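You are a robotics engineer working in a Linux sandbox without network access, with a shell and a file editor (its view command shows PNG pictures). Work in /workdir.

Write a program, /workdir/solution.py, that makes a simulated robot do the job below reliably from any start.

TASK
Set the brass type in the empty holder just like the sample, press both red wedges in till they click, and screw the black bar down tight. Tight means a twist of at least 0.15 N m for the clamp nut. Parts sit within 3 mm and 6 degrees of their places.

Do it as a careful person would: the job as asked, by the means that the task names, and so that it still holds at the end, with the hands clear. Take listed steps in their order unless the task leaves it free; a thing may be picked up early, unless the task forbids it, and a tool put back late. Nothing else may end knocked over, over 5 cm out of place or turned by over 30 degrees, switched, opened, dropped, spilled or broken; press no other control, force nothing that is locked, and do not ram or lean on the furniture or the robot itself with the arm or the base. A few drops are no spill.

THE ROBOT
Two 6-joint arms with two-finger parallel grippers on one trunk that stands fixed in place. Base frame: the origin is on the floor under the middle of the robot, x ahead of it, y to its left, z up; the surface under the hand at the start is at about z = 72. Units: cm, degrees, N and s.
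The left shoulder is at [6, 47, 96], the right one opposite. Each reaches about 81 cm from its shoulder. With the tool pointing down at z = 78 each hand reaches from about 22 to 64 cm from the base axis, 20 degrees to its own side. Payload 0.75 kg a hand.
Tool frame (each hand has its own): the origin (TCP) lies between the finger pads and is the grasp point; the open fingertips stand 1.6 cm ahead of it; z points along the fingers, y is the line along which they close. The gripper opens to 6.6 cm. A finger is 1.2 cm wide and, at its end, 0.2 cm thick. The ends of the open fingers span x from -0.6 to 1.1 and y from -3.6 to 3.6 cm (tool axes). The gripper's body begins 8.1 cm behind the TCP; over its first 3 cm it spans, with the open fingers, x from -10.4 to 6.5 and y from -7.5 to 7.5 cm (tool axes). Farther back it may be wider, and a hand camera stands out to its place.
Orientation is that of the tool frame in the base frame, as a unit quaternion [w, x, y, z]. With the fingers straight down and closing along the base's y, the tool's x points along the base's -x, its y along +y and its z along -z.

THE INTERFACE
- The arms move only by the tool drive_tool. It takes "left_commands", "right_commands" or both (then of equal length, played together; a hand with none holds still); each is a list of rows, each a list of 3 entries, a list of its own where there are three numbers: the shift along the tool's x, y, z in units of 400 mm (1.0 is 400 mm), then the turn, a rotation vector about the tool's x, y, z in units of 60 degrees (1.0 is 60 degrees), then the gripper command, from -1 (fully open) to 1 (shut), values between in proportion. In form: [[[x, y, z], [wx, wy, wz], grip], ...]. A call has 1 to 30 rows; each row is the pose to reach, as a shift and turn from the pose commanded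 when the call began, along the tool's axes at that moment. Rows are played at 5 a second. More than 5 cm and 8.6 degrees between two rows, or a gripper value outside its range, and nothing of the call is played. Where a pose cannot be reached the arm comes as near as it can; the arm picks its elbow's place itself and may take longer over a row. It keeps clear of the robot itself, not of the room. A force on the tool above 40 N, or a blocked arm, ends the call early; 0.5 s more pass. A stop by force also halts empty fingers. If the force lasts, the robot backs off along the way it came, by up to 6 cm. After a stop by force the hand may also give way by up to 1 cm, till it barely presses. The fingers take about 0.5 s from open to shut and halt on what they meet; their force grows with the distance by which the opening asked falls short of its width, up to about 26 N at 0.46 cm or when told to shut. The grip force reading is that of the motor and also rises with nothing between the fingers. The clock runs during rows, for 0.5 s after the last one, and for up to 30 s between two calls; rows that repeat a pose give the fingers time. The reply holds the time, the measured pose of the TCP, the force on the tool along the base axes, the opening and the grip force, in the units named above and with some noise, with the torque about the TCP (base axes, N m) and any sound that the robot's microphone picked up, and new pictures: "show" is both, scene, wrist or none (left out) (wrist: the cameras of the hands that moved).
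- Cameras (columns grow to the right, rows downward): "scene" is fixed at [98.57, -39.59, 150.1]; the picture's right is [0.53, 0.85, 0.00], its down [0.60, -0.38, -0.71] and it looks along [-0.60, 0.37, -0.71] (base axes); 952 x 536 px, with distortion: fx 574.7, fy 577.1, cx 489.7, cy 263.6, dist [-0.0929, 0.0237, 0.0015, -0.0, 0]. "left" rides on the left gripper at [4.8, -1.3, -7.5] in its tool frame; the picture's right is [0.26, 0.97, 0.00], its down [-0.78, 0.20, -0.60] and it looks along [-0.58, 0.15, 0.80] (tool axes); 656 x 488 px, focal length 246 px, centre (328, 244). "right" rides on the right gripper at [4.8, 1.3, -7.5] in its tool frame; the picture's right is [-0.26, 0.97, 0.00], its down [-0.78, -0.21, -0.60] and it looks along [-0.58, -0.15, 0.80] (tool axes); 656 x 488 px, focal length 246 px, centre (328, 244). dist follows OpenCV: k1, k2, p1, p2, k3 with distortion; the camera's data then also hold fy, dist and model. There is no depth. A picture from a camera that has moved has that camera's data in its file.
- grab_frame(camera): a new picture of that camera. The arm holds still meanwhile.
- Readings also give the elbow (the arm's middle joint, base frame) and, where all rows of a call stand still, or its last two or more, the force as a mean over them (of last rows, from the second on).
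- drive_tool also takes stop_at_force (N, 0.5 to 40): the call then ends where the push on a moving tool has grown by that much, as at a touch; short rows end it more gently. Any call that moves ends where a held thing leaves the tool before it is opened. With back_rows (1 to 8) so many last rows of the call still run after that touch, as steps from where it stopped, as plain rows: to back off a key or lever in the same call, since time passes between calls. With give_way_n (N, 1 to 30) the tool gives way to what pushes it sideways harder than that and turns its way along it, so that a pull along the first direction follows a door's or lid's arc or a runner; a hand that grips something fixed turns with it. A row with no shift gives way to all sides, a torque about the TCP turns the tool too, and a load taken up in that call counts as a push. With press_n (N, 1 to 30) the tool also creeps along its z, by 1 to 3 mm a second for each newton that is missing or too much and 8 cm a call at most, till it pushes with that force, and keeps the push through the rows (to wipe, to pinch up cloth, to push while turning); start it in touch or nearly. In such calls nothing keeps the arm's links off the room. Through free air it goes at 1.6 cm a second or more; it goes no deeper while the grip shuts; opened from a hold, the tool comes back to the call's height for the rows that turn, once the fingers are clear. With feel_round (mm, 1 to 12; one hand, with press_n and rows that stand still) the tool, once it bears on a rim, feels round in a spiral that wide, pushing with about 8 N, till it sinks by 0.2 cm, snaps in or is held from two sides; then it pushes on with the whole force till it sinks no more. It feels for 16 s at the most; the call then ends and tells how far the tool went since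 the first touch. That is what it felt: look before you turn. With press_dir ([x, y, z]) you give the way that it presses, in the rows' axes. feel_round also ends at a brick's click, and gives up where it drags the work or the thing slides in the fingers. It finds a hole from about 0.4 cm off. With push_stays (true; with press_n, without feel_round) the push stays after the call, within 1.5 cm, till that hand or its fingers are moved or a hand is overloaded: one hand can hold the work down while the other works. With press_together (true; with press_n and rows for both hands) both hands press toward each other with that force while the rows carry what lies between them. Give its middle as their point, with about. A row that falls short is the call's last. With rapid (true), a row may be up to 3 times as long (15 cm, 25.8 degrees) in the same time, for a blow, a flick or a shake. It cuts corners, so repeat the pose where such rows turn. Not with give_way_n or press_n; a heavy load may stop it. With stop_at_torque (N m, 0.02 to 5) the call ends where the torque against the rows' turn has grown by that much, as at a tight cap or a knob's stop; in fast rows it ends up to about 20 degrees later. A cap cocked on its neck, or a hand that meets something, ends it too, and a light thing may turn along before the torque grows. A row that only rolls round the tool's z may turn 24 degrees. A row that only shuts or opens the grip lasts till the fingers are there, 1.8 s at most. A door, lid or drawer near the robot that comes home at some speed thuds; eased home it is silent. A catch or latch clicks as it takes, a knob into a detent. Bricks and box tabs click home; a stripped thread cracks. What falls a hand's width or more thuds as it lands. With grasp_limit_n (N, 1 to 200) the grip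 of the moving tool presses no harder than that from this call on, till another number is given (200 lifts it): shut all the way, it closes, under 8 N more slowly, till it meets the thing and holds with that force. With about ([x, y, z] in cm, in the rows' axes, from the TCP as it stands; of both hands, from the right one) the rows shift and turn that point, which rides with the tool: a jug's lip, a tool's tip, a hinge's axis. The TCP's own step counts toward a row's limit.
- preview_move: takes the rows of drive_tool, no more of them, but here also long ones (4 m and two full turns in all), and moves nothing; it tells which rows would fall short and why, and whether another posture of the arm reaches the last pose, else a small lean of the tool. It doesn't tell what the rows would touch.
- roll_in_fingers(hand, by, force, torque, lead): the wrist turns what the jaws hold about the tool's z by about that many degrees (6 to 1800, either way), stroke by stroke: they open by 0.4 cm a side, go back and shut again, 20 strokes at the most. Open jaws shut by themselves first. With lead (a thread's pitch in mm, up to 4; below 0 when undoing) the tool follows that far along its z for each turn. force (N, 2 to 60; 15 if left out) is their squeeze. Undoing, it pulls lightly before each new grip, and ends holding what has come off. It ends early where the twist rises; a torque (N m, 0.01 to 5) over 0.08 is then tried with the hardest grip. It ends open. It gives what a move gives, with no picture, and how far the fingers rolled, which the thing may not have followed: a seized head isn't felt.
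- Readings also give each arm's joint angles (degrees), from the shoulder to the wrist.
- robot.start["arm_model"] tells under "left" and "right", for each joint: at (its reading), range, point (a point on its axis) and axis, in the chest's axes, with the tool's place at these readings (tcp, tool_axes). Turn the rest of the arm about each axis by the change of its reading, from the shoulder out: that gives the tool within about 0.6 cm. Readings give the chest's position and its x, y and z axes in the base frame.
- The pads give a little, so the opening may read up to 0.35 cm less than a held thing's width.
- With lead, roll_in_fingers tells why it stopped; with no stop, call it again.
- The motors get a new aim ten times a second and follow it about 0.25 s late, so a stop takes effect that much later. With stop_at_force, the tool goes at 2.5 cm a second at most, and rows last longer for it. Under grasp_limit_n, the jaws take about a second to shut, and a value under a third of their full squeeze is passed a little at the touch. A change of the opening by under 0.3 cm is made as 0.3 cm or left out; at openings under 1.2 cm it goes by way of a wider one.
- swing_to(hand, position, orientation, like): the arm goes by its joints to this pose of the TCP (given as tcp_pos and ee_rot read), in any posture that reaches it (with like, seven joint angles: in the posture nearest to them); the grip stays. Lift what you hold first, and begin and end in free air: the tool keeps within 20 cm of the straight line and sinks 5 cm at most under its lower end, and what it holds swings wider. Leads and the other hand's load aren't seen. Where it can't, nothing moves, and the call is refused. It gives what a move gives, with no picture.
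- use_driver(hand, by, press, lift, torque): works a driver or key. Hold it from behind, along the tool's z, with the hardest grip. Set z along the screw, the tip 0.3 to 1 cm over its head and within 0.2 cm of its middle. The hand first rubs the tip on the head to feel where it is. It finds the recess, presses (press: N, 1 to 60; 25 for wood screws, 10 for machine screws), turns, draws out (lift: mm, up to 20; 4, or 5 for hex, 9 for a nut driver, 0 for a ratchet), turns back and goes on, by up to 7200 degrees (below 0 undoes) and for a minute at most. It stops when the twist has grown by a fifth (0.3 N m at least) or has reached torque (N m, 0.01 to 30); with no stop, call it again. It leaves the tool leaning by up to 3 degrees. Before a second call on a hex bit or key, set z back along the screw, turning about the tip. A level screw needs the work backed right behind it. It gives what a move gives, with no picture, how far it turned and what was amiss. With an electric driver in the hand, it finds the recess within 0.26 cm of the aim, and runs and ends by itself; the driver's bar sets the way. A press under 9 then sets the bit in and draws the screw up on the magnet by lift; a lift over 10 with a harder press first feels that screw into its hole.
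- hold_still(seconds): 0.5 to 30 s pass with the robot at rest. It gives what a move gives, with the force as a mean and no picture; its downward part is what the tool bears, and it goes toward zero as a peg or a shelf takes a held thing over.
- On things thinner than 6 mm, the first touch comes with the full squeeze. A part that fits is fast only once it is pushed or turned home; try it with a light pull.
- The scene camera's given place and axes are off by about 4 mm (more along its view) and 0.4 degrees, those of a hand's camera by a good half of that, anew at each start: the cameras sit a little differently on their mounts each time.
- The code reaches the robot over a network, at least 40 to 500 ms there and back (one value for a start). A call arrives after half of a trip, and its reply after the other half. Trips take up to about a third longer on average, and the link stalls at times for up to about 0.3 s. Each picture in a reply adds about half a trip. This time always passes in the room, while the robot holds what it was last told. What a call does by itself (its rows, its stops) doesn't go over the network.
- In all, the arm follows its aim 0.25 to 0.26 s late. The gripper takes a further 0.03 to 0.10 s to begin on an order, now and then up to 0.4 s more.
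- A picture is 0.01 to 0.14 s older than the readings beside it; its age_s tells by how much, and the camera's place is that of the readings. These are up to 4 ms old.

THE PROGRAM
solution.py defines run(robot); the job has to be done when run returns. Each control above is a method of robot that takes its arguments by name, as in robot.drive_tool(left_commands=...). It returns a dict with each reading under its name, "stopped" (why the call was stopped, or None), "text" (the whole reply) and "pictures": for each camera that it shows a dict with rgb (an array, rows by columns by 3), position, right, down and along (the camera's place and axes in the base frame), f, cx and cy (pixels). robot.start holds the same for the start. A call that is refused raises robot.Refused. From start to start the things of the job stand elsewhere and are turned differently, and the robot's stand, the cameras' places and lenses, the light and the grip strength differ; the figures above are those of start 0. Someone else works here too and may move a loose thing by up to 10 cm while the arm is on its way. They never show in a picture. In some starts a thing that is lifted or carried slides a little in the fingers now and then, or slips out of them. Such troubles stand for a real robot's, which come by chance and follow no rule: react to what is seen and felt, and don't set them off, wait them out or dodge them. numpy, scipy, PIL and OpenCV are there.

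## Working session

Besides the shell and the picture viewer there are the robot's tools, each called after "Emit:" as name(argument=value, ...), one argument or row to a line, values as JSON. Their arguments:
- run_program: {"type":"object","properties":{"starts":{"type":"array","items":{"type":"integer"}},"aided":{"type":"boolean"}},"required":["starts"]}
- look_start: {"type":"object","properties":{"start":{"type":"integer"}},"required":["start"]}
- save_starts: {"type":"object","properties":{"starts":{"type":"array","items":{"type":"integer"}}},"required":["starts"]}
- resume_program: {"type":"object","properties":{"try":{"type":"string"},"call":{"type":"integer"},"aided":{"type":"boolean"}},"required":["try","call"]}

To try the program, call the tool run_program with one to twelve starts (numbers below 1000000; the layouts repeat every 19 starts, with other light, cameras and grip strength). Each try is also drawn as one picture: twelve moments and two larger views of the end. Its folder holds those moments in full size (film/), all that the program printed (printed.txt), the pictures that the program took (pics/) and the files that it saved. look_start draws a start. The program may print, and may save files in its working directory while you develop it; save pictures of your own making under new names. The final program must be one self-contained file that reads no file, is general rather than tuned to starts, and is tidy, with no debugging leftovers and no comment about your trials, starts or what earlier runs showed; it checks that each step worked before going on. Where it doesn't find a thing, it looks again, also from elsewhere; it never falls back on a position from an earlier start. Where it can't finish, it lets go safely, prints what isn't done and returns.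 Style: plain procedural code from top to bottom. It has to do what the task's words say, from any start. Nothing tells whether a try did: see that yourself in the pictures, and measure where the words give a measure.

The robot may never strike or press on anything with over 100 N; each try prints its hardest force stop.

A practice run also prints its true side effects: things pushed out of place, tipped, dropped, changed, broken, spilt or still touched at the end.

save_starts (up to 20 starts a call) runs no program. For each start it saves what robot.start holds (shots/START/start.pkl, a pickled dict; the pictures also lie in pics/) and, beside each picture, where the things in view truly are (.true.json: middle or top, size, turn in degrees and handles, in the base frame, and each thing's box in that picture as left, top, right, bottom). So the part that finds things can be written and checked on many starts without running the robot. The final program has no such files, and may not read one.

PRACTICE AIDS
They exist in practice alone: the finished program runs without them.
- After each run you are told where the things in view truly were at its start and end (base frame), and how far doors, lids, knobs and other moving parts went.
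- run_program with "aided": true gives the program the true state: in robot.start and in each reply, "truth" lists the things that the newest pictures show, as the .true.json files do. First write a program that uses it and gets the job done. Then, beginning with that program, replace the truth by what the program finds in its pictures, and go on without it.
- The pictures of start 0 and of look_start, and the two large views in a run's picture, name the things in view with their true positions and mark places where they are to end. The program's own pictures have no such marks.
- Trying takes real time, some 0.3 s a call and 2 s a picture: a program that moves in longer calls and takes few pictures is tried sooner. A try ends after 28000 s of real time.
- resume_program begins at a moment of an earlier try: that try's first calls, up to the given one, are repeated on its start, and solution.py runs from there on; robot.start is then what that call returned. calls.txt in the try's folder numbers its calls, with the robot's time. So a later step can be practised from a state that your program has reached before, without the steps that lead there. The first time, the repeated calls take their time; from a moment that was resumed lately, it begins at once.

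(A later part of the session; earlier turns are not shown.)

```bash
cd /workdir; cat src/70*
```

```text
# ---------------------------------------------------------------- taking and putting down

DENSITY = {"wedge": .001, "nut": .006, "bar": .006}
PLAY = 1.3


def weight_of(kind):
    return sum(np.prod(np.subtract(high, low)) for low, high in SOLIDS[kind]) * DENSITY.get(kind, .007)


@functools.cache
def grasps(kind):
    """Ways to hold a part: tool poses in its frame, the widths between the jaws and what each costs."""
    tilts = np.arange(0, 360, 7.5)
    if kind == "nut":
        height, spots = .65, list(itertools.product((0, -.3, .3), (0, .15)))
        jaws, tilts = [(turn(2, yaw), 2 * NUT_RADIUS) for yaw in range(0, 180, 15)], np.arange(-18, 19) * 7.5
    elif kind == "bar":
        height, spots = 1.6, [(0, 0), (0, .15)]
        jaws, tilts = [(turn(2, yaw), 2 * KNOB_RADIUS) for yaw in range(0, 180, 15)], np.arange(-6, 7) * 7.5
    elif kind == "wedge":
        height, spots = WEDGE_TOP / 2, [(0, .1), (-.25, .1), (.25, .1), (0, -.2), (0, .4)]
        jaws = [(np.eye(4), 2 * WEDGE_HALF), (turn(2, 90), WIDTH[kind]), (turn(0, 90), WEDGE_TOP)]
    else:
        height, spots = 1.6, [(0, 0), (0, .5), (-.3, .25), (.3, .25), (-.4, .7), (.4, .7)]
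        slant = np.degrees(np.arctan2(WIDTH[kind], 2 * BODY_HALF))
        jaws = [(np.eye(4), 2 * BODY_HALF), (turn(2, 90), WIDTH[kind])]
        jaws += [(turn(2, side * slant), size((WIDTH[kind], 2 * BODY_HALF))) for side in (-1, 1)]
    ways = [(shift(z=height) @ axes @ shift(x, 0, z) @ turn(1, 180 + tilt) @ turn(2, flip) @ frame(-TIP), width,
             size(np.subtract((x, z), spots[0])) + 5 * abs(x) * (kind == "nut"), (x, z) == spots[kind in GLYPHS])
            for (axes, width), (x, z), tilt, flip in itertools.product(jaws, spots, tilts, (0, 180))]
    tools, widths, costs, plain = map(np.array, zip(*ways))
    tips, kept = (tools @ frame(TIP))[:, :3, 3], np.ones(len(tools), bool)
    if kind in GLYPHS:
        corners, past = abs(tools[:, :2, 1]).max(1) < .95, (tips[:, :2] * tools[:, :2, 2]).sum(1)
        finger = np.linspace(*finger_corners(0, 1)[:2], 12).reshape(-1, 3) * (1, 0, 1) @ np.swapaxes(tools[:, :3, :3], 1, 2) + tools[:, None, :3, 3]
        off_foot = np.where(abs(tools[:, 0, 1]) > .95, 1, np.maximum(abs(finger[..., 0]) - WIDTH[kind] / 2, finger[..., 2] - FOOT_TOP).min(1))
        kept = (off_foot > .35) & (~corners | ((tools[:, 2, 2] < -.55) & (past > -.01) & (past < .3)))
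        costs = costs + 2.5 * corners + 4 * (.55 - off_foot).clip(0)
    return Record(tool=tools[kept], held=tools[kept], width=widths[kept], cost=costs[kept], plain=plain[kept])


def rough_grasps(part, count=9000):
    """Askew and shallow grasps, to get a part out of a tight place. The jaws then square the part up."""
    ways, uniform = grasps(part.kind), state.random.uniform
    chosen = state.random.choice(np.flatnonzero((part.pose @ ways.tool)[:, 2, 2] < -.6), count)
    tips = part.pose @ ways.tool[chosen] @ frame(TIP)
    top = carry(part.pose, part_corners(part.kind))[:, 2].max()
    level = abs(tips[:, 2, 1]) < .3
    lift, lean, yaw = uniform(0, 1, count) * (top - .5 - tips[:, 2, 3]), uniform(-20, 20, count), uniform(-15, 15, count)
    held = shift(z=lift) @ tips
    askew = nudged(held, np.c_[np.zeros((count, 3)), tips[:, :3, 0] * lean[:, None] + np.outer(yaw, (0, 0, 1))])
    tool, held = ((inverse(part.pose) @ poses @ frame(-TIP))[level] for poses in (askew, held))
    return Record(tool=tool, held=held, width=ways.width[chosen][level],
                  cost=(ways.cost[chosen] + lift + (lean / 20)**2 + (yaw / 15)**2)[level])


def pose_costs(hand, tools, openings, boxes, least=.12):
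    """What it costs a hand to work at each tool pose; infinite where it cannot."""
    shape, tools = tools.shape[:-2], tools.reshape(-1, 4, 4)
    openings, costs = np.broadcast_to(openings, shape).ravel(), np.full(len(tools), np.inf)
    chosen = np.flatnonzero(tools[:, 2, 2] < -.6)
    joints, raised = joints_for(hand, tools[chosen]), joints_for(hand, shift(z=5.) @ tools[chosen])
    room = np.minimum(joint_room(joints), joint_room(raised) + 2)
    good = (room > 3) & (abs(joints - raised).max(1) < 40)
    chosen, joints, room = chosen[good], joints[good], room[good]
    costs[chosen] = 6 / room + 2 * (1 + tools[chosen, 2, 2]) + (35 - joints[:, 2]).clip(0) / 20 + (25 - joints[:, 4]).clip(0) / 20
    for opening in np.unique(openings[chosen]):
        some = chosen[openings[chosen] == opening]
        space = clearance(tools[some], hand_points(opening), boxes, .8)
        costs[some] += np.where(space > least, 6 * (.8 - space)**2, np.inf)
    return costs.reshape(shape)


def cheapest(costs, count):
    order = np.argsort(costs)[:count]
    return order[np.isfinite(costs[order])]


def free_spots(part, count):
    """Places on bare table, well away from other things and within reach of both arms if possible."""
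    spots = grid(-13, 5, -16, 40, 0, 1).reshape(-1, 3)
    bare = cv2.blur(table_texture(state.scene)[1], (5 * MAP_SCALE,) * 2)
    bare = sample(bare, (spots[None, :, 1::-1] - MAP[0, 0, 1::-1]) * MAP_SCALE)[0]
    space = np.full(len(spots), 6.)
    for pose, half in obstacles(part):
        space = np.minimum(space, size((abs((spots + (0, 0, 1) - pose[:3, 3]) @ pose[:3, :3]) - half).clip(0)))
    reach = np.max([size(spots[:, :2] - state.model.arms[hand].shoulder[:2, 3]) for hand in HANDS], 0)
    scores = np.where((space > 3) & (bare > .5), space + 3 * bare - reach / 4 + 100, 0)
    chosen = []
    while len(chosen) < count and scores.max() > 0:
        chosen.append(spots[scores.argmax()])
        scores[size(spots - chosen[-1]) < 5] = 0
    return chosen


def resting_places(part):
    """Poses in which a part may be put down on the table: upright, or also lying if it is not upright now."""
    rests = resting_poses(part.kind)[:1 if part.pose[2, 2] > .7 else 5]
    stops = np.array([frame(spot) @ turn(2, yaw) @ rest for spot in free_spots(part, 4)
                      for yaw in range(0, 360, 15) for rest in rests]).reshape(-1, 4, 4)
    if part.kind == "bar":
        return stops[clearance(stops, grid(-BAR_LENGTH / 2, BAR_LENGTH / 2, 0, 0, 1.9, .6)[:, 0], obstacles(part), 2.) > 1.8]
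    return stops


def taking_costs(part, ways, play=PLAY, boxes=None, least=.12):
    """What each grasp costs each hand. Grasps like those that have missed cost more."""
    boxes, tools = obstacles(part) if boxes is None else boxes, part.pose @ ways.tool
    costs = ways.cost + sum(3 * (size(gap(grasp, ways.tool)[:, 3:]) < 20) for kind, grasp in state.missed if kind == part.kind)
    return np.array([costs + pose_costs(hand, tools, ways.width + play, boxes, least) for hand in HANDS])


def plan_grasp(part, goal_costs, direct=True):
    """Chooses a hand and a grasp. Where none serves the goal too, it also gives a pose to put the part down in."""
    ways, boxes, play = grasps(part.kind), obstacles(part), PLAY
    take, finish = taking_costs(part, ways), np.array([goal_costs(hand, ways.tool, ways.width) for hand in HANDS])
    h, way = np.unravel_index((take + finish).argmin(), take.shape)
    best = Record(cost=(take + finish)[h, way] if direct else np.inf, hand=HANDS[h], grasp=ways.tool[way],
                  held=ways.tool[way], width=ways.width[way], play=play, stop=None)
    if best.cost < 9:
        return best
    stops = resting_places(part)

    def at_stops(hand, options, some):
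        return pose_costs(hand, stops[:, None] @ options.held[some], options.width[some] + PLAY, boxes) + options.cost[some]

    onward = np.full(len(stops), np.inf)
    for hand, last in zip(HANDS, finish):
        some = cheapest(last + ways.cost + 3 * (ways.cost > .45), 40)
        onward = np.minimum(onward, (at_stops(hand, ways, some) + last[some]).min(1, initial=np.inf))
    if part.pose[2, 2] < .7:
        onward[(stops[:, 2, 2] < .7) & (part.kind != "wedge")] = np.inf
        between = np.hstack([at_stops(hand, ways, np.flatnonzero(ways.plain)) for hand in HANDS])
        for _ in range(2):
            onward = np.minimum(onward, 3 + (between + (between + onward[:, None]).min(0, initial=np.inf)).min(1))
    if part.pose[2, 2] < .7:
        onward[abs(gap(part.pose, stops) / (2, 2, 2, 12, 12, 12)).max(1) < 1] = np.inf
    for rough in (False, True):
        if rough:
            ways, play = rough_grasps(part), .9
            take = taking_costs(part, ways, play, least=-.05) + 4
        for hand, first in zip(HANDS, take):
            some = cheapest(first, 30) if rough else np.union1d(cheapest(first, 30), cheapest(first + 99 * ~ways.plain, 60))
            costs = at_stops(hand, ways, some) + first[some] + onward[:, None] + 3
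            if costs.min(initial=np.inf) < best.cost:
                stop, way = np.unravel_index(costs.argmin(), costs.shape)
                best = Record(cost=costs.min(), hand=hand, grasp=ways.tool[some[way]], held=ways.held[some[way]],
                              width=ways.width[some[way]], play=play, stop=stops[stop])
        if take.min() < 3.5 and np.isfinite(best.cost):
            break
    return best


def hover(hand, tool):
    """Brings the hand over a pose, at the height for travel."""
    height = max(TRAVEL_HEIGHT - carry(tool, riding_points(hand))[:, 2].min(), .5)
    joints = joints_for(hand, shift(z=height) @ tool)
    if joint_room(joints) < -1:
        raise Trouble("a pose is out of reach")
    travel(hand, joints)


def fit_in_hand(view, kind, tool, grasp):
    """The best of several fits round the grasp that is expected: a score, and the part's pose."""
    view = Record(**{**vars(view), "hidden": cv2.erode(view.hidden, np.ones((13, 13)))})
    tip, best = tool @ frame(TIP), (-1, None)
    others, silhouette = (obstacles(), CONTRAST) if kind == "wedge" else ((), None)
    spread, doubt = {"bar": ([.12, .08, .1, 3, 4, 1], .1), "nut": ([.15, .1, .1, .5, 1, .5], .15),
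                     "wedge": ([.15, .1, .08, .3, .3, .3], .3)}.get(kind, ([.2, .12, .15, 1, .7, 1], .12))
    slides = [(x, z, 0, 0) for x, z in ((0, 0), (-.2, 0), (.2, 0), (0, .4), (-.45, 0), (.45, 0), (0, -.4), (-.4, .6), (.4, .6), (0, 1))]
    swings = [(x, z, swing, 0) for swing in (-8, 8, -16, 16, -26, 26) for x, z, _, _ in slides[:4]]
    pitches = [(0, 0, swing, pitch) for swing in (0, -6, 6) for pitch in (-2, 2, -4, 4, -6.5, 6.5) if kind == "bar"]
    for tried, (y, (x, z, swing, pitch)) in enumerate(itertools.product((0, -.25, .25), slides + swings + pitches)):
        tipped = nudged(tip, np.r_[0, 0, 0, pitch * unit(np.cross(tip[:3, 1], (0, 0, 1)))])
        start = tipped @ shift(x, y, z) @ turn(1, swing) @ frame(-TIP) @ inverse(grasp)
        pose, share, misfit = fit_part([view], kind, start, spread, tip, others, (10, 5, 3, 2)[kind != "bar":], silhouette)
        slid = gap(tip, pose @ grasp @ frame(TIP))
        score = share * (1 - misfit) - doubt * (size(slid[:3]) + bool(swing) * (kind != "bar")) - .003 * size(slid[3:])
        best = max(best, (score, pose), key=lambda fit: fit[0])
        if tried >= 2 and best[0] > (.35 if y else .7):
            break
    return best


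def see_in_hand(part, over_holder=False):
    """Finds out how a part now sits between the fingers. Over the holder, the grasp takes up the arm's error too."""
    hand = part.hand
    view = snap(hand)
    score, part.pose = fit_in_hand(view, part.kind, tool_now(hand), part.grasp)
    if score < .5 and part.kind in GLYPHS and not over_holder:
        other, pose = fit_in_hand(view, part.kind, tool_now(hand), turn(2, 180) @ part.grasp)
        score, part.pose = (other, pose @ turn(2, 180)) if other > score else (score, part.pose)
    say('in hand', part.kind, score, state.opening[hand], gap(frame(TIP), inverse(tool_now(hand)) @ part.pose @ part.grasp @ frame(TIP)))  # DEV
    if score < .25 or state.opening[hand] < part.width - .6:
        state.missed.append((part.kind, part.grasp))
        raise Trouble("the " + part.kind + " is not in the hand as it should be")
    if over_holder:
        seen = inverse(view.pose) @ part.pose
        sight_holder(view, part.pose[:3, 3])
        part.pose = view.pose @ seen
    part.grasp = inverse(part.pose) @ tool_now(hand)


def sight_costs(hand, tools):
    """What it costs that the hand's camera looks at the fingertips aslant and not from straight above."""
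    ray = tools[..., :3, :3] @ (TIP - MOUNT[hand][:3, 3])
    return 15 * (1 + ray[..., 2] / size(ray))


def take(part, plan):
    """Picks a part up, after a last look from just above. Tells whether it still lay where it was."""
    hand = plan.hand
    say('plan', part.kind, hand, float(plan.cost), gap(np.eye(4), part.pose), 'tilt', np.degrees(np.arccos(-(part.pose @ plan.grasp)[2, 2])), 'w', plan.width, plan.stop is not None and gap(np.eye(4), plan.stop))  # DEV
    state.asked[hand] = FULL_OPENING
    hover(hand, part.pose @ plan.grasp)
    view = snap(hand)
    share = 0
    for x, y in ((0, 0), (.5, 0), (-.5, 0), (0, .5), (0, -.5)):
        if share < .7:
            fit = fit_part([view], part.kind, shift(x, y) @ part.pose, ON_TABLE * [1, 1, 4, 2, 2, part.kind != "nut"],
                           others=obstacles(part), reaches=(12, 8, 5, 3, 2))
            pose, share = fit[:2] if fit[1] >= share else (pose, share)
    just_found = not beside_holder(part) or state.last_seen is not None and size(middle(part) - state.last_seen) < .4
    if share < .55 and not just_found:
        say('not there', share)  # DEV
        forget(part)
        take_stock(view)
        survey(state.last_seen)
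        return False
    part.pose, state.last_seen = pose if share > .55 else part.pose, None
    tool = part.pose @ plan.grasp
    deeper = shift(z=-.35 * (part.kind == "nut")) @ tool
    state.asked[hand] = plan.width + plan.play
    move(hand, [shift(z=tool_now(hand)[2, 3] - tool[2, 3] - .3) @ tool, deeper])
    settle(hand, deeper)
    set_jaws(hand, 0, 4)
    if abs(state.opening[hand] - plan.width + .15) > .4:
        set_jaws(hand, plan.width + plan.play)
        state.missed.append((part.kind, plan.grasp))
        forget(part)
        raise Trouble("the fingers missed the " + part.kind)
    off = carry(inverse(tool) @ tool_now(hand), TIP) - TIP
    part.grasp, part.hand, part.width, part.taken = plan.held @ shift(off[0], 0, off[2]), hand, plan.width, tool
    state.load[hand] = weight_of(part.kind)
    rise(hand)
    return True


def let_go(part, play=PLAY):
    hand = part.hand
    part.pose = tool_now(hand) @ inverse(part.grasp)
    part.hand, state.load[hand] = None, 0.
    set_jaws(hand, part.width + play)


def put_down(part, pose, checked=True):
    hand = part.hand
    hover(hand, pose @ part.grasp)
    if checked:
        see_in_hand(part)
    move(hand, [shift(z=.8) @ pose @ part.grasp, shift(z=-.25) @ pose @ part.grasp], 6.)
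    let_go(part)
    part.pose, part.up = shift(*part.pose[:2, 3] - pose[:2, 3]) @ pose, pose[:3, 2] * size(part.up)
    rise(hand)


def loose_parts(kind):
    """The parts of a kind that are not yet in place; only those in the holder if there are any."""
    parts = [part for part in state.parts if part.kind == kind and not part.placed]
    return [part for part in parts if carry(part.pose, part_corners(kind))[:, 2].min() > .7] or parts


def fetch(kind, goal_costs):
    """Gets a loose part of a kind into a hand, held in a way that suits its goal."""
    looks = 0
    survey()
    for _ in range(16):
        unclear = [part for part in loose_parts(kind) if kind == "wedge" and size(part.up) < .3 and looks < 8]
        if unclear and beside_holder(unclear[0]):
            take_stock(look(middle(unclear[0])[None], np.ones(1), 16)[0])
            survey(middle(unclear[0]))
            looks += 1
            continue
        plans = [(plan_grasp(part, goal_costs, not unclear and (kind == "wedge" or part.pose[2, 2] > .7)), part)
                 for part in loose_parts(kind)]
        plan, part = min(plans, key=lambda pair: pair[0].cost)
        upright = part.pose[2, 2] > .7
        if not np.isfinite(plan.cost):
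            work_loose(part)
        elif take(part, plan):
            if plan.stop is None:
                return part
            put_down(part, plan.stop)
            if kind in GLYPHS and not upright and part.pose[2, 2] > .7:
                forget(part)
        survey(state.last_seen)
    raise Trouble("the " + kind + " could not be picked up")


def inspect(part, hand, seats, play, mishaps):
    """Tells whether a part has one of its proper poses in the holder, within a play, and notes its pose.

    The hand that is over it looks first. In doubt, it is looked at from two more sides.
    """
    views = [look_down(hand, part.pose[:3, 3])]
    for enough in (.6, .55, .4):
        seated, astray = (ranked_fits(views[-2:], part.kind, guesses, spread, obstacles(part))[0]
                          for guesses, spread in ((seats, play), (mishaps, ANYHOW)))
        say('inspected', part.kind, seated[0], gap(seats[0], seated[1])[:3], astray[0], gap(seats[0], astray[1]).round(1))  # DEV
        alike = size(np.subtract(*(carry(fit[1], part_corners(part.kind)) for fit in (seated, astray)))).max() < .25
        if max(seated[0], astray[0] * alike) > max(enough, astray[0] - .1):
            part.pose = seated[1]
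            return True
        if len(views) < 3:
            views.append(look_closely(middle(part) + (0, 0, 1), views[1:], obstacles(part)))
    part.pose = astray[1]
    if astray[0] < .45:
        forget(part)
    return False


def forget(part):
    """Drops a part from the list, so that it is sought anew."""
    state.parts = [other for other in state.parts if other is not part]
    state.last_seen = middle(part)


def free_hands():
    """Puts down whatever a hand still holds, and lifts both hands clear."""
    for hand in HANDS:
        part = held_by(hand)
        set_jaws(hand, state.asked[hand] if part else max(state.asked[hand], state.opening[hand] + .6))
        if part:
            part.pose = tool_now(hand) @ inverse(part.grasp)
        if part and state.opening[hand] < part.width - .8:
            forget(part)
            state.load[hand] = 0.
        rise(hand)
        if held_by(hand):
            stops = resting_places(part)
            costs = pose_costs(hand, stops @ part.grasp, part.width + PLAY, obstacles(), 0.)
            put_down(part, stops[costs.argmin()] if np.isfinite(costs).any() else part.taken @ inverse(part.grasp), False)


FINGER_TURNS = np.array([turn(2, azimuth) @ turn(1, 180 - tilt) @ turn(2, roll) for azimuth in range(0, 360, 15)
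                         for tilt in np.arange(0, 53, 7.5) for roll in range(0, 360, 15)])


def choose_finger(tools, costs_for):
    """The hand and the pose, out of many, that serve best to push a part with the shut fingertips."""
    costs = np.array([costs_for(hand) + (abs(state.joints[hand] - PARKED).max() < 8) * .3
                      + abs(np.nan_to_num(joints_for(hand, tools)) - state.joints[hand]).max(1) / 600 for hand in HANDS])
    if not np.isfinite(costs).any():
        return None, None
    hand, way = np.unravel_index(costs.argmin(), costs.shape)
    say('finger', HANDS[hand], float(costs.min()), 'tilt', np.degrees(np.arccos(-tools[way, 2, 2])), joints_for(HANDS[hand], tools[way]))  # DEV
    return HANDS[hand], tools[way]


def poke_pose(part, point):
    """A hand, and a pose in which its shut fingertips bear on a point of a part from above."""
    tools = FINGER_TURNS.copy()
    tips = np.vstack([finger_corners(0, side)[0] for side in (-1, 1)]) @ np.swapaxes(tools[:, :3, :3], 1, 2)
    bearing = np.exp(-tips[..., 2:] / .15)
    tools[:, :3, 3] = point - np.c_[((tips * bearing).sum(1) / bearing.sum(1))[:, :2], tips[..., 2].min(1)]
    return choose_finger(tools, lambda hand: pose_costs(hand, tools, 0., obstacles(part), 0.)
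                         + (np.nan_to_num(joints_for(hand, tools)[:, 1]) - 61).clip(0))


def shove_pose(part, azimuth, length):
    """A hand, and a pose in which its shut fingertips bear low on a part's side, to push it a length along.

    Of the bar, the higher end is pushed.
    """
    pose, corners = part.pose, part_corners(part.kind)[-8:]
    if part.kind == "bar":
        pose, corners = pose @ shift(9.6 * np.sign(pose[2, 0])), part_corners("bar")[:8] * (.13, 1, 1)
    corners = carry(pose, corners)
    course = shift(*corners.mean(0)[:2], corners[:, 2].min()) @ turn(2, azimuth)
    low, high = (bound(carry(inverse(course), corners), 0) for bound in (np.min, np.max))
    tools = course @ shift(low[0], 0, 1) @ FINGER_TURNS @ frame(-TIP)
    turns = FINGER_TURNS[np.max([joint_room(joints_for(hand, tools)) for hand in HANDS], 0) > -3]
    spots = frame(grid(0, 0, .45 - high[1], high[1] - .45, 0, (high[1] - .45) / 1.01)[:, 0])
    tools = (shift(z=np.arange(.5, 1.5, .3))[:, None, None] @ spots[:, None] @ turns @ frame(-TIP)).reshape(-1, 4, 4)
    points = np.vstack([np.linspace(*finger_corners(0, side)[:2], 30)[:20, 2:].reshape(-1, 3) for side in (-1, 1)])
    x, y, z = np.moveaxis(np.float32(points @ np.swapaxes(tools[:, :3, :3], 1, 2) + tools[:, None, :3, 3]), -1, 0)
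    x = np.where((abs(y) < high[1] + .1) & (z < high[2] + .15), x, -9)
    bearing = np.exp((x - x.max(1, keepdims=True)) / .05)
    side, height = ((values * bearing).sum(1) / bearing.sum(1) for values in (y, z))
    costs = 4 * (height - .6).clip(0) + abs(side) + 2 * (x.max(1) - x[:, [0, 1, 40, 41]].max(1))
    chosen = cheapest(np.where(height < min(1.7, high[2] - .3), costs, np.inf), 9000)
    tools = course @ shift(low[0] - x.max(1)[chosen]) @ tools[chosen]
    before, after = (course @ shift(step) @ inverse(course) @ tools for step in (-.4, length + .1))
    say('shove options', len(chosen))  # DEV
    return choose_finger(tools, lambda hand: costs[chosen] + (
        pose_costs(hand, before, 0., obstacles(part), .05) + pose_costs(hand, after, 0., obstacles(part), .05)) / 2)


def reach_finger(hand, part, tool):
    """Brings shut fingertips to just above a pose. Gives what makes up for the arm's error there."""
    state.asked[hand] = FULL_OPENING
    hover(hand, tool)
    view = look_down(hand, part.pose[:3, 3])
    error = tool_now(hand) @ state.model.arms[hand].mount @ inverse(view.pose)
    set_jaws(hand, 0.)
    move(hand, [error @ shift(z=2.) @ tool, error @ shift(z=.5) @ tool], 6.)
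    return error


def press(part, point, forces):
    """Presses down on a point of a part with one force after another. Gives the hand, and whether there was a click."""
    hand, tool = poke_pose(part, point)
    if not hand:
        raise Trouble("no finger can get at the " + part.kind)
    tool = reach_finger(hand, part, tool) @ tool
    settle(hand, shift(z=.3) @ tool, (.1, .1, .3, 9))
    state.heard, push, clicked = "", np.zeros(3), False
    for force in forces:
        push[2] = -force
        move(hand, [tool], 6., [push], rest=2)
        miss = carry(tool, TIP) - carry(tool_now(hand), TIP)
        say('press', force, -miss, push[:2], state.joints[hand][1], state.heard)  # DEV
        clicked = "snap" in state.heard or "click" in state.heard
        if clicked or abs(miss[2]) > 1.2:
            break
        push = (push + 5 * miss).clip(-5, 5)
    move(hand, [shift(z=.5) @ tool_now(hand)], 3.)
    rise(hand)
    return hand, clicked


def shove(part, azimuth, length, force=1.):
    """Pushes a part a length along. Gives the hand, if one could get at it."""
    hand, tool = shove_pose(part, azimuth, length)
    if hand:
        way = turn(2, azimuth)[:3, 0]
        tool = reach_finger(hand, part, frame(-.4 * way) @ tool) @ tool
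        move(hand, [frame(-.4 * way) @ tool], 6.)
        move(hand, [frame(length * way) @ tool] * 2, 2.5, [.7 * way, force * way], rest=2)
        say('shoved', gap(frame(length * way) @ tool @ frame(TIP), tool_now(hand) @ frame(TIP))[:3])  # DEV
        move(hand, [frame(max(length - .5, -.4) * way) @ shift(z=.2) @ tool])
        part.pose = frame(length * way) @ part.pose
        rise(hand)
    return hand


def work_loose(part):
    """Pushes a part that no hand can take toward a place where one could."""
    pushes = []
    for azimuth, length in itertools.product(range(0, 360, 30), (.8, 1.6, 3.)):
        way = turn(2, azimuth)[:3, 0]
        if min(part_room(part, frame(share * length * way) @ shift(z=.3)) for share in (.5, 1)) > min(part_room(part), 0):
            moved = Record(kind=part.kind, pose=frame(length * way) @ part.pose)
            cost = taking_costs(moved, grasps(part.kind), boxes=obstacles(part), least=-.1).min()
            pushes.append((min(cost, 30) + way[0] * length + state.random.uniform(), azimuth, length))
    for _, azimuth, length in sorted(pushes)[:12]:
        if shove(part, azimuth, length):
            say('worked loose', part.kind, azimuth, length)  # DEV
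            return forget(part)
    raise Trouble("no hand can get at the " + part.kind)
```

```bash
cd /workdir; cat src/9*; cat dev/harness.py
```

```text
# ---------------------------------------------------------------- the bar and its nuts

BAR_SEAT, NUT_SEAT, THREAD_START, PITCH = RIM, RIM + BAR_TOP + .06, 3.48, .1
TIGHT = .2


def ways_onto_studs(kind, y, hand, tools, widths):
    """Poses of the bar or a nut on the tips of the studs, and what each costs with each grasp.

    The part may swing between the jaws, most of all a bar that they hold a little askew; the arm needs room for that.
    """
    ways = shift(0, y, STUD_TOP) @ turn(2, np.arange(90, 450, 180 if kind == "bar" else 15))
    lowered = shift(z=-1.2) @ ways[:, None] @ tools
    swung = sum(pose_costs(hand, lowered @ frame(TIP) @ turn(1, swing) @ frame(-TIP), widths, [], 0).clip(0, 6) for swing in (-5, 5))
    askew = 1.5 * (abs(abs(tools[:, 1, 1]) - .35) < .25) * (kind == "bar")
    return ways, pose_costs(hand, lowered, widths + .8, obstacles(), .05) + sight_costs(hand, lowered) + swung / 2 + askew


def slip_onto_studs(kind, y):
    """Lowers the bar or a nut, with a little slope, till a hole has gone onto a stud, and lets it go."""
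    ways_for = functools.partial(ways_onto_studs, kind, y)
    part = fetch(kind, lambda *grasp: ways_for(*grasp)[1].min(0))
    hand, goal = part.hand, choose_way(part, ways_for, lambda way: way)
    holes = np.array([(-STUD_Y, 0, 0), (STUD_Y, 0, 0)] if kind == "bar" else [(0, 0, 0)])
    first = holes[carry(inverse(part.grasp @ MOUNT[hand]), holes)[:, 1].argmin()]
    sloped = goal @ frame(first) @ turn(1, 2.2 * np.sign(first[0])) @ frame(-first)
    say('first', carry(goal, first), 'askew', np.degrees(np.arcsin(abs(part.grasp[1, 1]))), joints_for(hand, sloped @ part.grasp))  # DEV
    for _ in range(8):
        move(hand, [shift(z=.6) @ sloped @ part.grasp], 6.)
        for height, tries in ((.4, 4), (.2, 2), (0, 2), (-.2, 1), (-.45, 1), (-.7, 1)):
            settle(hand, shift(z=height) @ sloped @ part.grasp, (.06, .06, .12, .6), carry(inverse(part.grasp), first), tries)
        see_in_hand(part, over_holder=True)
        miss = carry(part.pose, holes) - carry(goal, holes)
        say('holes', *miss)  # DEV
        on = (miss[:, 2] < -.35) & (size(miss[:, :2]) < .3)
        if on.all():
            move(hand, [shift(z=THREAD_START - part.pose[2, 3]) @ tool_now(hand)] * 2, 3., [(0, 0, 0), (0, 0, -4)], rest=2)
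        if on.any():
            ease(hand)
            let_go(part, .8)
            rise(hand)
            return part
    raise Trouble("the " + kind + " did not go onto the studs")


def set_bar():
    """Lays the bar over the studs. An end that stays on top of its stud is pushed across till it drops."""
    part = slip_onto_studs("bar", 0)
    part.pose = seat = shift(z=BAR_SEAT) @ turn(2, 90 * np.sign(part.pose[1, 0]))
    mishaps = [shift(z=z) @ seat @ turn(1, slope) for z, slope in ((.8, 0), (1.6, 0), (2.6, 0), (.8, -4), (.8, 4), (1.4, -7), (1.4, 7))]
    for tries_left in range(6, -1, -1):
        hand = look(grid(0, 0, -STUD_Y, STUD_Y, 3, 2)[0], np.ones(11), 18)[0].hand
        part.placed = inspect(part, hand, [seat], (.06, .06, .08, .3, .3, .3), mishaps)
        if part.placed:
            part.pose = seat
            return
        high_end = carry(part.pose, (STUD_Y * np.sign(part.pose[2, 0]), 0, 0))
        say('high end', high_end)  # DEV
        if missing() or abs(part.pose[:2, 3]).max() > .8 or not tries_left:
            break
        if high_end[2] < STUD_TOP - .5:
            press(part, high_end * (1, .83, 1) + (0, 0, BAR_TOP), (4, 8))
        elif not shove(part, 180 * (high_end[0] > .05), abs(high_end[0]) + .4):
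            break
    raise Trouble("the bar does not lie on its seat")


def plan_stroke(nut):
    """A hand, and its poses along the longest turn that it can give a nut whose underside is at z = 0."""
    best, boxes, y = (0, None, None), obstacles(nut), nut.pose[1, 3]
    for hand, tilt in itertools.product(HANDS, np.arange(-45, 46, 7.5)):
        tools = shift(0, y, .5) @ turn(2, -np.arange(0, 540, 7.5)) @ turn(1, 180 + tilt) @ frame(-TIP)
        low, high = (shift(z=level) @ tools for level in (NUT_SEAT, STUD_TOP))
        costs = np.maximum(*(pose_costs(hand, poses, 2 * NUT_RADIUS + 1, boxes, 0.) for poses in (low, high)))
        costs[1:][abs(np.diff(joints_for(hand, low), axis=0)).max(1) > 20] = np.inf
        for first, count in itertools.product(range(48), range(4, 22)):
            score = count / (count + 12) / (1 + costs[first:first + count + 1].max() / 6)
            if score > best[0]:
                best = (score, hand, tools[first:first + count + 1])
    if not best[0]:
        raise Trouble("no hand can turn the nut")
    return best[1:]


def screw_nut(y):
    nut = next((part for part in state.parts if part.kind == "nut" and part.placed and part.pose[1, 3] == y), None)
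    if not nut:
        nut = slip_onto_studs("nut", y)
        nut.placed, nut.pose = True, shift(0, y, THREAD_START)
    hand, stroke = plan_stroke(nut)
    say('stroke', hand, len(stroke), np.degrees(np.arccos(-stroke[0, 2, 2])))  # DEV
    state.asked[hand] = FULL_OPENING
    hover(hand, shift(z=nut.pose[2, 3]) @ stroke[0])
    look_down(hand, nut.pose[:3, 3])
    stops, turned = 0, 0.
    while stops < 2 and turned < 4500:
        tools = shift(z=nut.pose[2, 3]) @ stroke
        state.asked[hand] = 2 * NUT_RADIUS + 1
        reached = size(gap(tools, tool_now(hand))[:, 3:]).argmin()
        move(hand, list(tools[reached::-1]) if turned else [shift(z=2.) @ tools[0], tools[0]], 12.)
        settle(hand, tools[0], (.25, .25, .2, 9), tries=6)
        set_jaws(hand, 0)
        if abs(state.opening[hand] - 2 * NUT_RADIUS + .1) > .35:
            set_jaws(hand, 2 * NUT_RADIUS + 1)
            raise Trouble("the fingers missed the nut")
        angles = 7.5 * np.arange(len(tools))
        whole = move(hand, list(shift(z=-PITCH * angles[1:] / 360) @ tools[1:]), 12., stop_at_torque=TIGHT)
        angle = max(angles[size(gap(tools, tool_now(hand))[:, 3:]).argmin()], 1.)
        say('turned', angle, turned, whole, state.opening[hand], carry(tool_now(hand), TIP), felt(hand)[1])  # DEV
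        turned, stops = turned + angle, 0 if whole else stops + 1 if angle < 50 else 1
        nut.pose[2, 3] = max(nut.pose[2, 3] - PITCH * angle / 360, NUT_SEAT)
        set_jaws(hand, 2 * NUT_RADIUS + 1, 2)
    rise(hand)
    if stops < 2 or nut.pose[2, 3] > NUT_SEAT + .25:
        raise Trouble("the nut is not down tight")


# ---------------------------------------------------------------- the job

MOST_TRIES = 10


def get_bearings(robot):
    """Finds the holder and the sample, and takes the first measure of the arms' errors."""
    begin(robot)
    state.parts, state.slots, state.wanted, state.rows_in_doubt = [], [], Counter(), False
    state.random, state.last_seen, state.missed = np.random.default_rng(0), None, []
    state.sample = spot_holder(state.scene, np.eye(4), True)
    state.sample_boxes = [box(state.sample, (-5.3, -12.6, 0), (5.3, 12.6, 1.9)),
                          box(state.sample, (-4.1, -11.8, 0), (4.1, 11.8, 4.6))]
    for hand in HANDS:
        sight_camera(make_view(robot.start["pictures"][hand], hand), ((22, 0), (5, 0), (3, 3)))
    calibrate()
    reset_aims()


def find_everything():
    state.slots = state.slots or read_sample()
    state.wanted = Counter([slot.kind for slot in state.slots] + ["wedge", "wedge", "bar", "nut", "nut"])
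    survey()


def make_room():
    """Moves parts away from the holder that the fingers could not get at once the rows are filled."""
    rows = [solid for slot in state.slots for solid in part_boxes(slot.kind, leaning(slot, 0, slot.y))]

    def hemmed_in(part):
        if part.kind == "bar" or beside_holder(part) > 8:
            return False
        return taking_costs(part, grasps(part.kind), boxes=obstacles(part) + rows).min() > max(
            3, taking_costs(part, grasps(part.kind)).min().clip(None, 9) + .5)

    for _ in range(10):
        plans = [(plan_grasp(part, lambda hand, tools, widths: np.zeros(len(tools)), direct=False), part)
                 for part in state.parts if hemmed_in(part)]
        plan, part = min(plans, key=lambda pair: pair[0].cost, default=(None, None))
        if not plan or not np.isfinite(plan.cost):
            return
        if take(part, plan):
            put_down(part, plan.stop)


def attempt(step, *arguments):
    """Does a step; where it goes wrong, frees the hands, finds what was lost and tries again."""
    for tries in range(1, MOST_TRIES + 1):
        try:
            if tries > 1:
                free_hands()
                survey(state.last_seen)
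            return step(*arguments)
        except (Trouble, state.robot.Refused) as trouble:
            say('TROUBLE', str(trouble)[:150])  # DEV
            if tries == MOST_TRIES or isinstance(trouble, Lost):
                raise


def job_steps():
    yield "finding the parts", find_everything
    yield "making room", make_room
    for count, slot in enumerate(state.slots, 1):
        yield "setting the " + slot.kind, functools.partial(fill_rows, count)
    for x in (ROW_X, -ROW_X):
        yield "pressing a wedge in", functools.partial(set_wedge, x)
    yield "laying the bar on", set_bar
    for y in (-STUD_Y, STUD_Y):
        yield "screwing a nut down", functools.partial(screw_nut, y)


def clear_hands():
    free_hands()
    for hand in HANDS:
        travel(hand, PARKED)


def run(robot):
    get_bearings(robot)
    steps = job_steps()
    for name, step in steps:
        try:
            attempt(step)
        except (Trouble, robot.Refused) as trouble:
            print(f"Not done: {name} ({trouble}), and what follows it:", ", ".join(name for name, _ in steps))
    try:
        attempt(clear_hands)
    except (Trouble, robot.Refused) as trouble:
        print(f"Not done: taking the hands clear ({trouble})")

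# ================= dev harness
import pickle, time, traceback, os, sys
LOG = []
class Spy:
    def __init__(self, robot):
        self.r = robot; self.start = robot.start; self.Refused = robot.Refused; self.n = 0; self.tag = ''
    def __getattr__(self, name):
        def call(**kw):
            r = getattr(self.r, name)(**kw); self.n += 1
            e = {k: v for k, v in r.items() if k != 'pictures'}
            e['pictures'] = {c: {k: (cv2.imencode('.png', v, [cv2.IMWRITE_PNG_COMPRESSION, 1])[1] if k == 'rgb' else v) for k, v in p.items()} for c, p in (r.get('pictures') or {}).items()}
            e.update(name=name, n=self.n, tag=self.tag, kw={k: v for k, v in kw.items() if not k.endswith('commands')},
                     moved=[k[:-9] for k in kw if k.endswith('commands')], rows=max([len(v) for k, v in kw.items() if k.endswith('commands')] + [0]),
                     aim0=dict(state.aim), values=state.values.copy(), load=dict(state.load), asked=dict(state.asked))
            if LOG: LOG[-1]['aim'] = dict(state.aim)
            LOG.append(e); return r
        return call
def say(*a):
    with open('say.txt', 'a') as f: print('%4d %6.1f' % (state.robot.n, state.reply['clock']), *[np.round(x, 2) if isinstance(x, (np.ndarray, float)) else x for x in a], file=f)
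def dump():
    if LOG: LOG[-1]['aim'] = dict(state.aim)
    keep = {k: v for k, v in vars(state).items() if k not in ('robot',)}
    pickle.dump((LOG, keep), open('log.pkl', 'wb'))
def checkpoint(name):
    keep = {k: v for k, v in vars(state).items() if k not in ('robot',)}
    pickle.dump(keep, open('cp_%s.pkl' % name, 'wb')); say('checkpoint', name)
def restore(robot, path):
    vars(state).update(pickle.load(open(path, 'rb'))); state.robot = robot; take_readings(robot.start)
job_run = run
def run(robot):
    np.set_printoptions(linewidth=200, suppress=True)
    try: main(Spy(robot))
    except Exception:
        print(traceback.format_exc()[-900:])
    finally: dump()
def truth_of(name):
    r = state.robot.grab_frame(camera='scene')
    return [(t['centre'], t['yaw'], t['tilt']) for t in r.get('truth', []) if name in t['name']]
def heard():
    t = state.reply['text']; return t[t.index('heard'):][:40].split('\n')[0] if 'heard' in t else ''
def rel(name):
    r = state.robot.grab_frame(camera='scene')
    return ' '.join('%s y%d t%d' % (t['centre'], t['yaw'], t['tilt']) for t in r.get('truth', []) if name in t['name'])
def felt(hand):
    r = state.reply; return np.array(r.get(hand + '_mean force', r[hand + '_ft_force'])), np.array(r[hand + '_wrist_torque'])
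def whole(robot, first=0, last=99):
    """runs steps first..last with checkpoints"""
    for i, (name, step) in enumerate(job_steps()):
        if first <= i <= last:
            checkpoint('s%d' % i); say('STEP', i, name); t0 = time.process_time()
            try: attempt(step)
            except (Trouble, robot.Refused) as t:
                print('FAILED', i, name, t); break
            say('cpu', time.process_time() - t0)
    checkpoint('end'); attempt(clear_hands); print('clock', state.reply['clock'])
```

Emit:
resume_program(
  try="039_start41",
  call=316,
  aided=true,
)

```text
start 41: the program ran to its end; ended at 831 s after 50 calls; force stops 0; side effects: ty holder is still touched; ty wedge1 is still touched; picture: runs/042_start41/film.png
truly, at the start (base frame, cm): letter k type middle [47.2, -6.5, 73.6], turned -32.0 degrees; letter e type middle [45.5, -1.2, 73.6], turned 123.0 degrees; letter e type middle [46.1, 28.8, 73.6], turned -161.0 degrees; letter p type middle [41.9, 22.2, 73.6], turned -179.0 degrees; letter s type middle [50.7, 24.7, 73.6], turned 175.0 degrees; flower type middle [58.2, 16.1, 73.6], turned -18.0 degrees; letter w type middle [57.1, 32.5, 73.6], turned 178.0 degrees; letter a type middle [63.9, 17.3, 73.6], turned -30.0 degrees; letter r type middle [58.9, 21.6, 73.6], turned -71.0 degrees; letter m type middle [48.9, 33.8, 73.6], turned 38.0 degrees; flower type middle [47.4, 6.4, 73.6], turned -66.0 degrees; clamp bar middle [49.6, -33.4, 73.2], turned -87.0 degrees; red wedge middle [57.9, 10.7, 72.8], turned 41.0 degrees; clamp nut middle [45.6, -14.2, 72.7], turned 94.0 degrees; red wedge middle [45.3, 11.1, 72.8], turned -165.0 degrees; clamp nut middle [44.8, -30.8, 72.7], turned -20.0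 degrees
truly, at the end (base frame, cm): letter k type middle [60.0, -11.9, 74.9], turned -90.0 degrees; letter e type middle [60.0, -10.0, 74.9], turned -90.0 degrees; letter e type middle [60.0, -8.2, 74.9], turned -90.0 degrees; letter p type middle [60.1, -6.3, 74.9], turned -90.0 degrees; letter s type middle [60.1, -4.4, 74.9], turned -90.0 degrees; flower type middle [54.9, -2.0, 74.9], turned -90.0 degrees; letter w type middle [55.0, -11.6, 74.8], turned -90.0 degrees; letter a type middle [55.0, -9.1, 74.9], turned -90.0 degrees; letter r type middle [54.9, -6.9, 74.8], turned -90.0 degrees; letter m type middle [55.0, -4.5, 74.8], turned -90.0 degrees; flower type middle [60.1, -2.1, 74.8], turned -90.0 degrees; clamp bar middle [49.6, -33.4, 73.2], turned -87.0 degrees; red wedge middle [57.9, 10.7, 72.8], turned 41.0 degrees; clamp nut middle [45.6, -14.2, 72.7], turned 94.0 degrees; red wedge middle [59.9, 0.1, 74.5], turned 92.0 degrees; clamp nut middle [44.8, -30.8, 72.7], turned -20.0 degrees
Traceback (most recent call last):
  File "solution.py", line 2236, in run
    try: main(Spy(robot))
         ~~~~^^^^^^^^^^^^
  File "solution.py", line 2265, in main
    set_wedge(ROW_X)
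    ~~~~~~~~~^^^^^^^
  File "solution.py", line 1968, in set_wedge
    stand_wedge(part, x)
    ~~~~~~~~~~~^^^^^^^^^
  File "solution.py", line 1935, in stand_wedge
    see_in_hand(part, over_holder=True)
    ~~~~~~~~~~~^^^^^^^^^^^^^^^^^^^^^^^^
  File "solution.py", line 1503, in see_in_hand
    raise Trouble("the " + part.kind + " is not in the hand as it should be")
<run_path>.Trouble: the wedge is not in the hand as it should be
```

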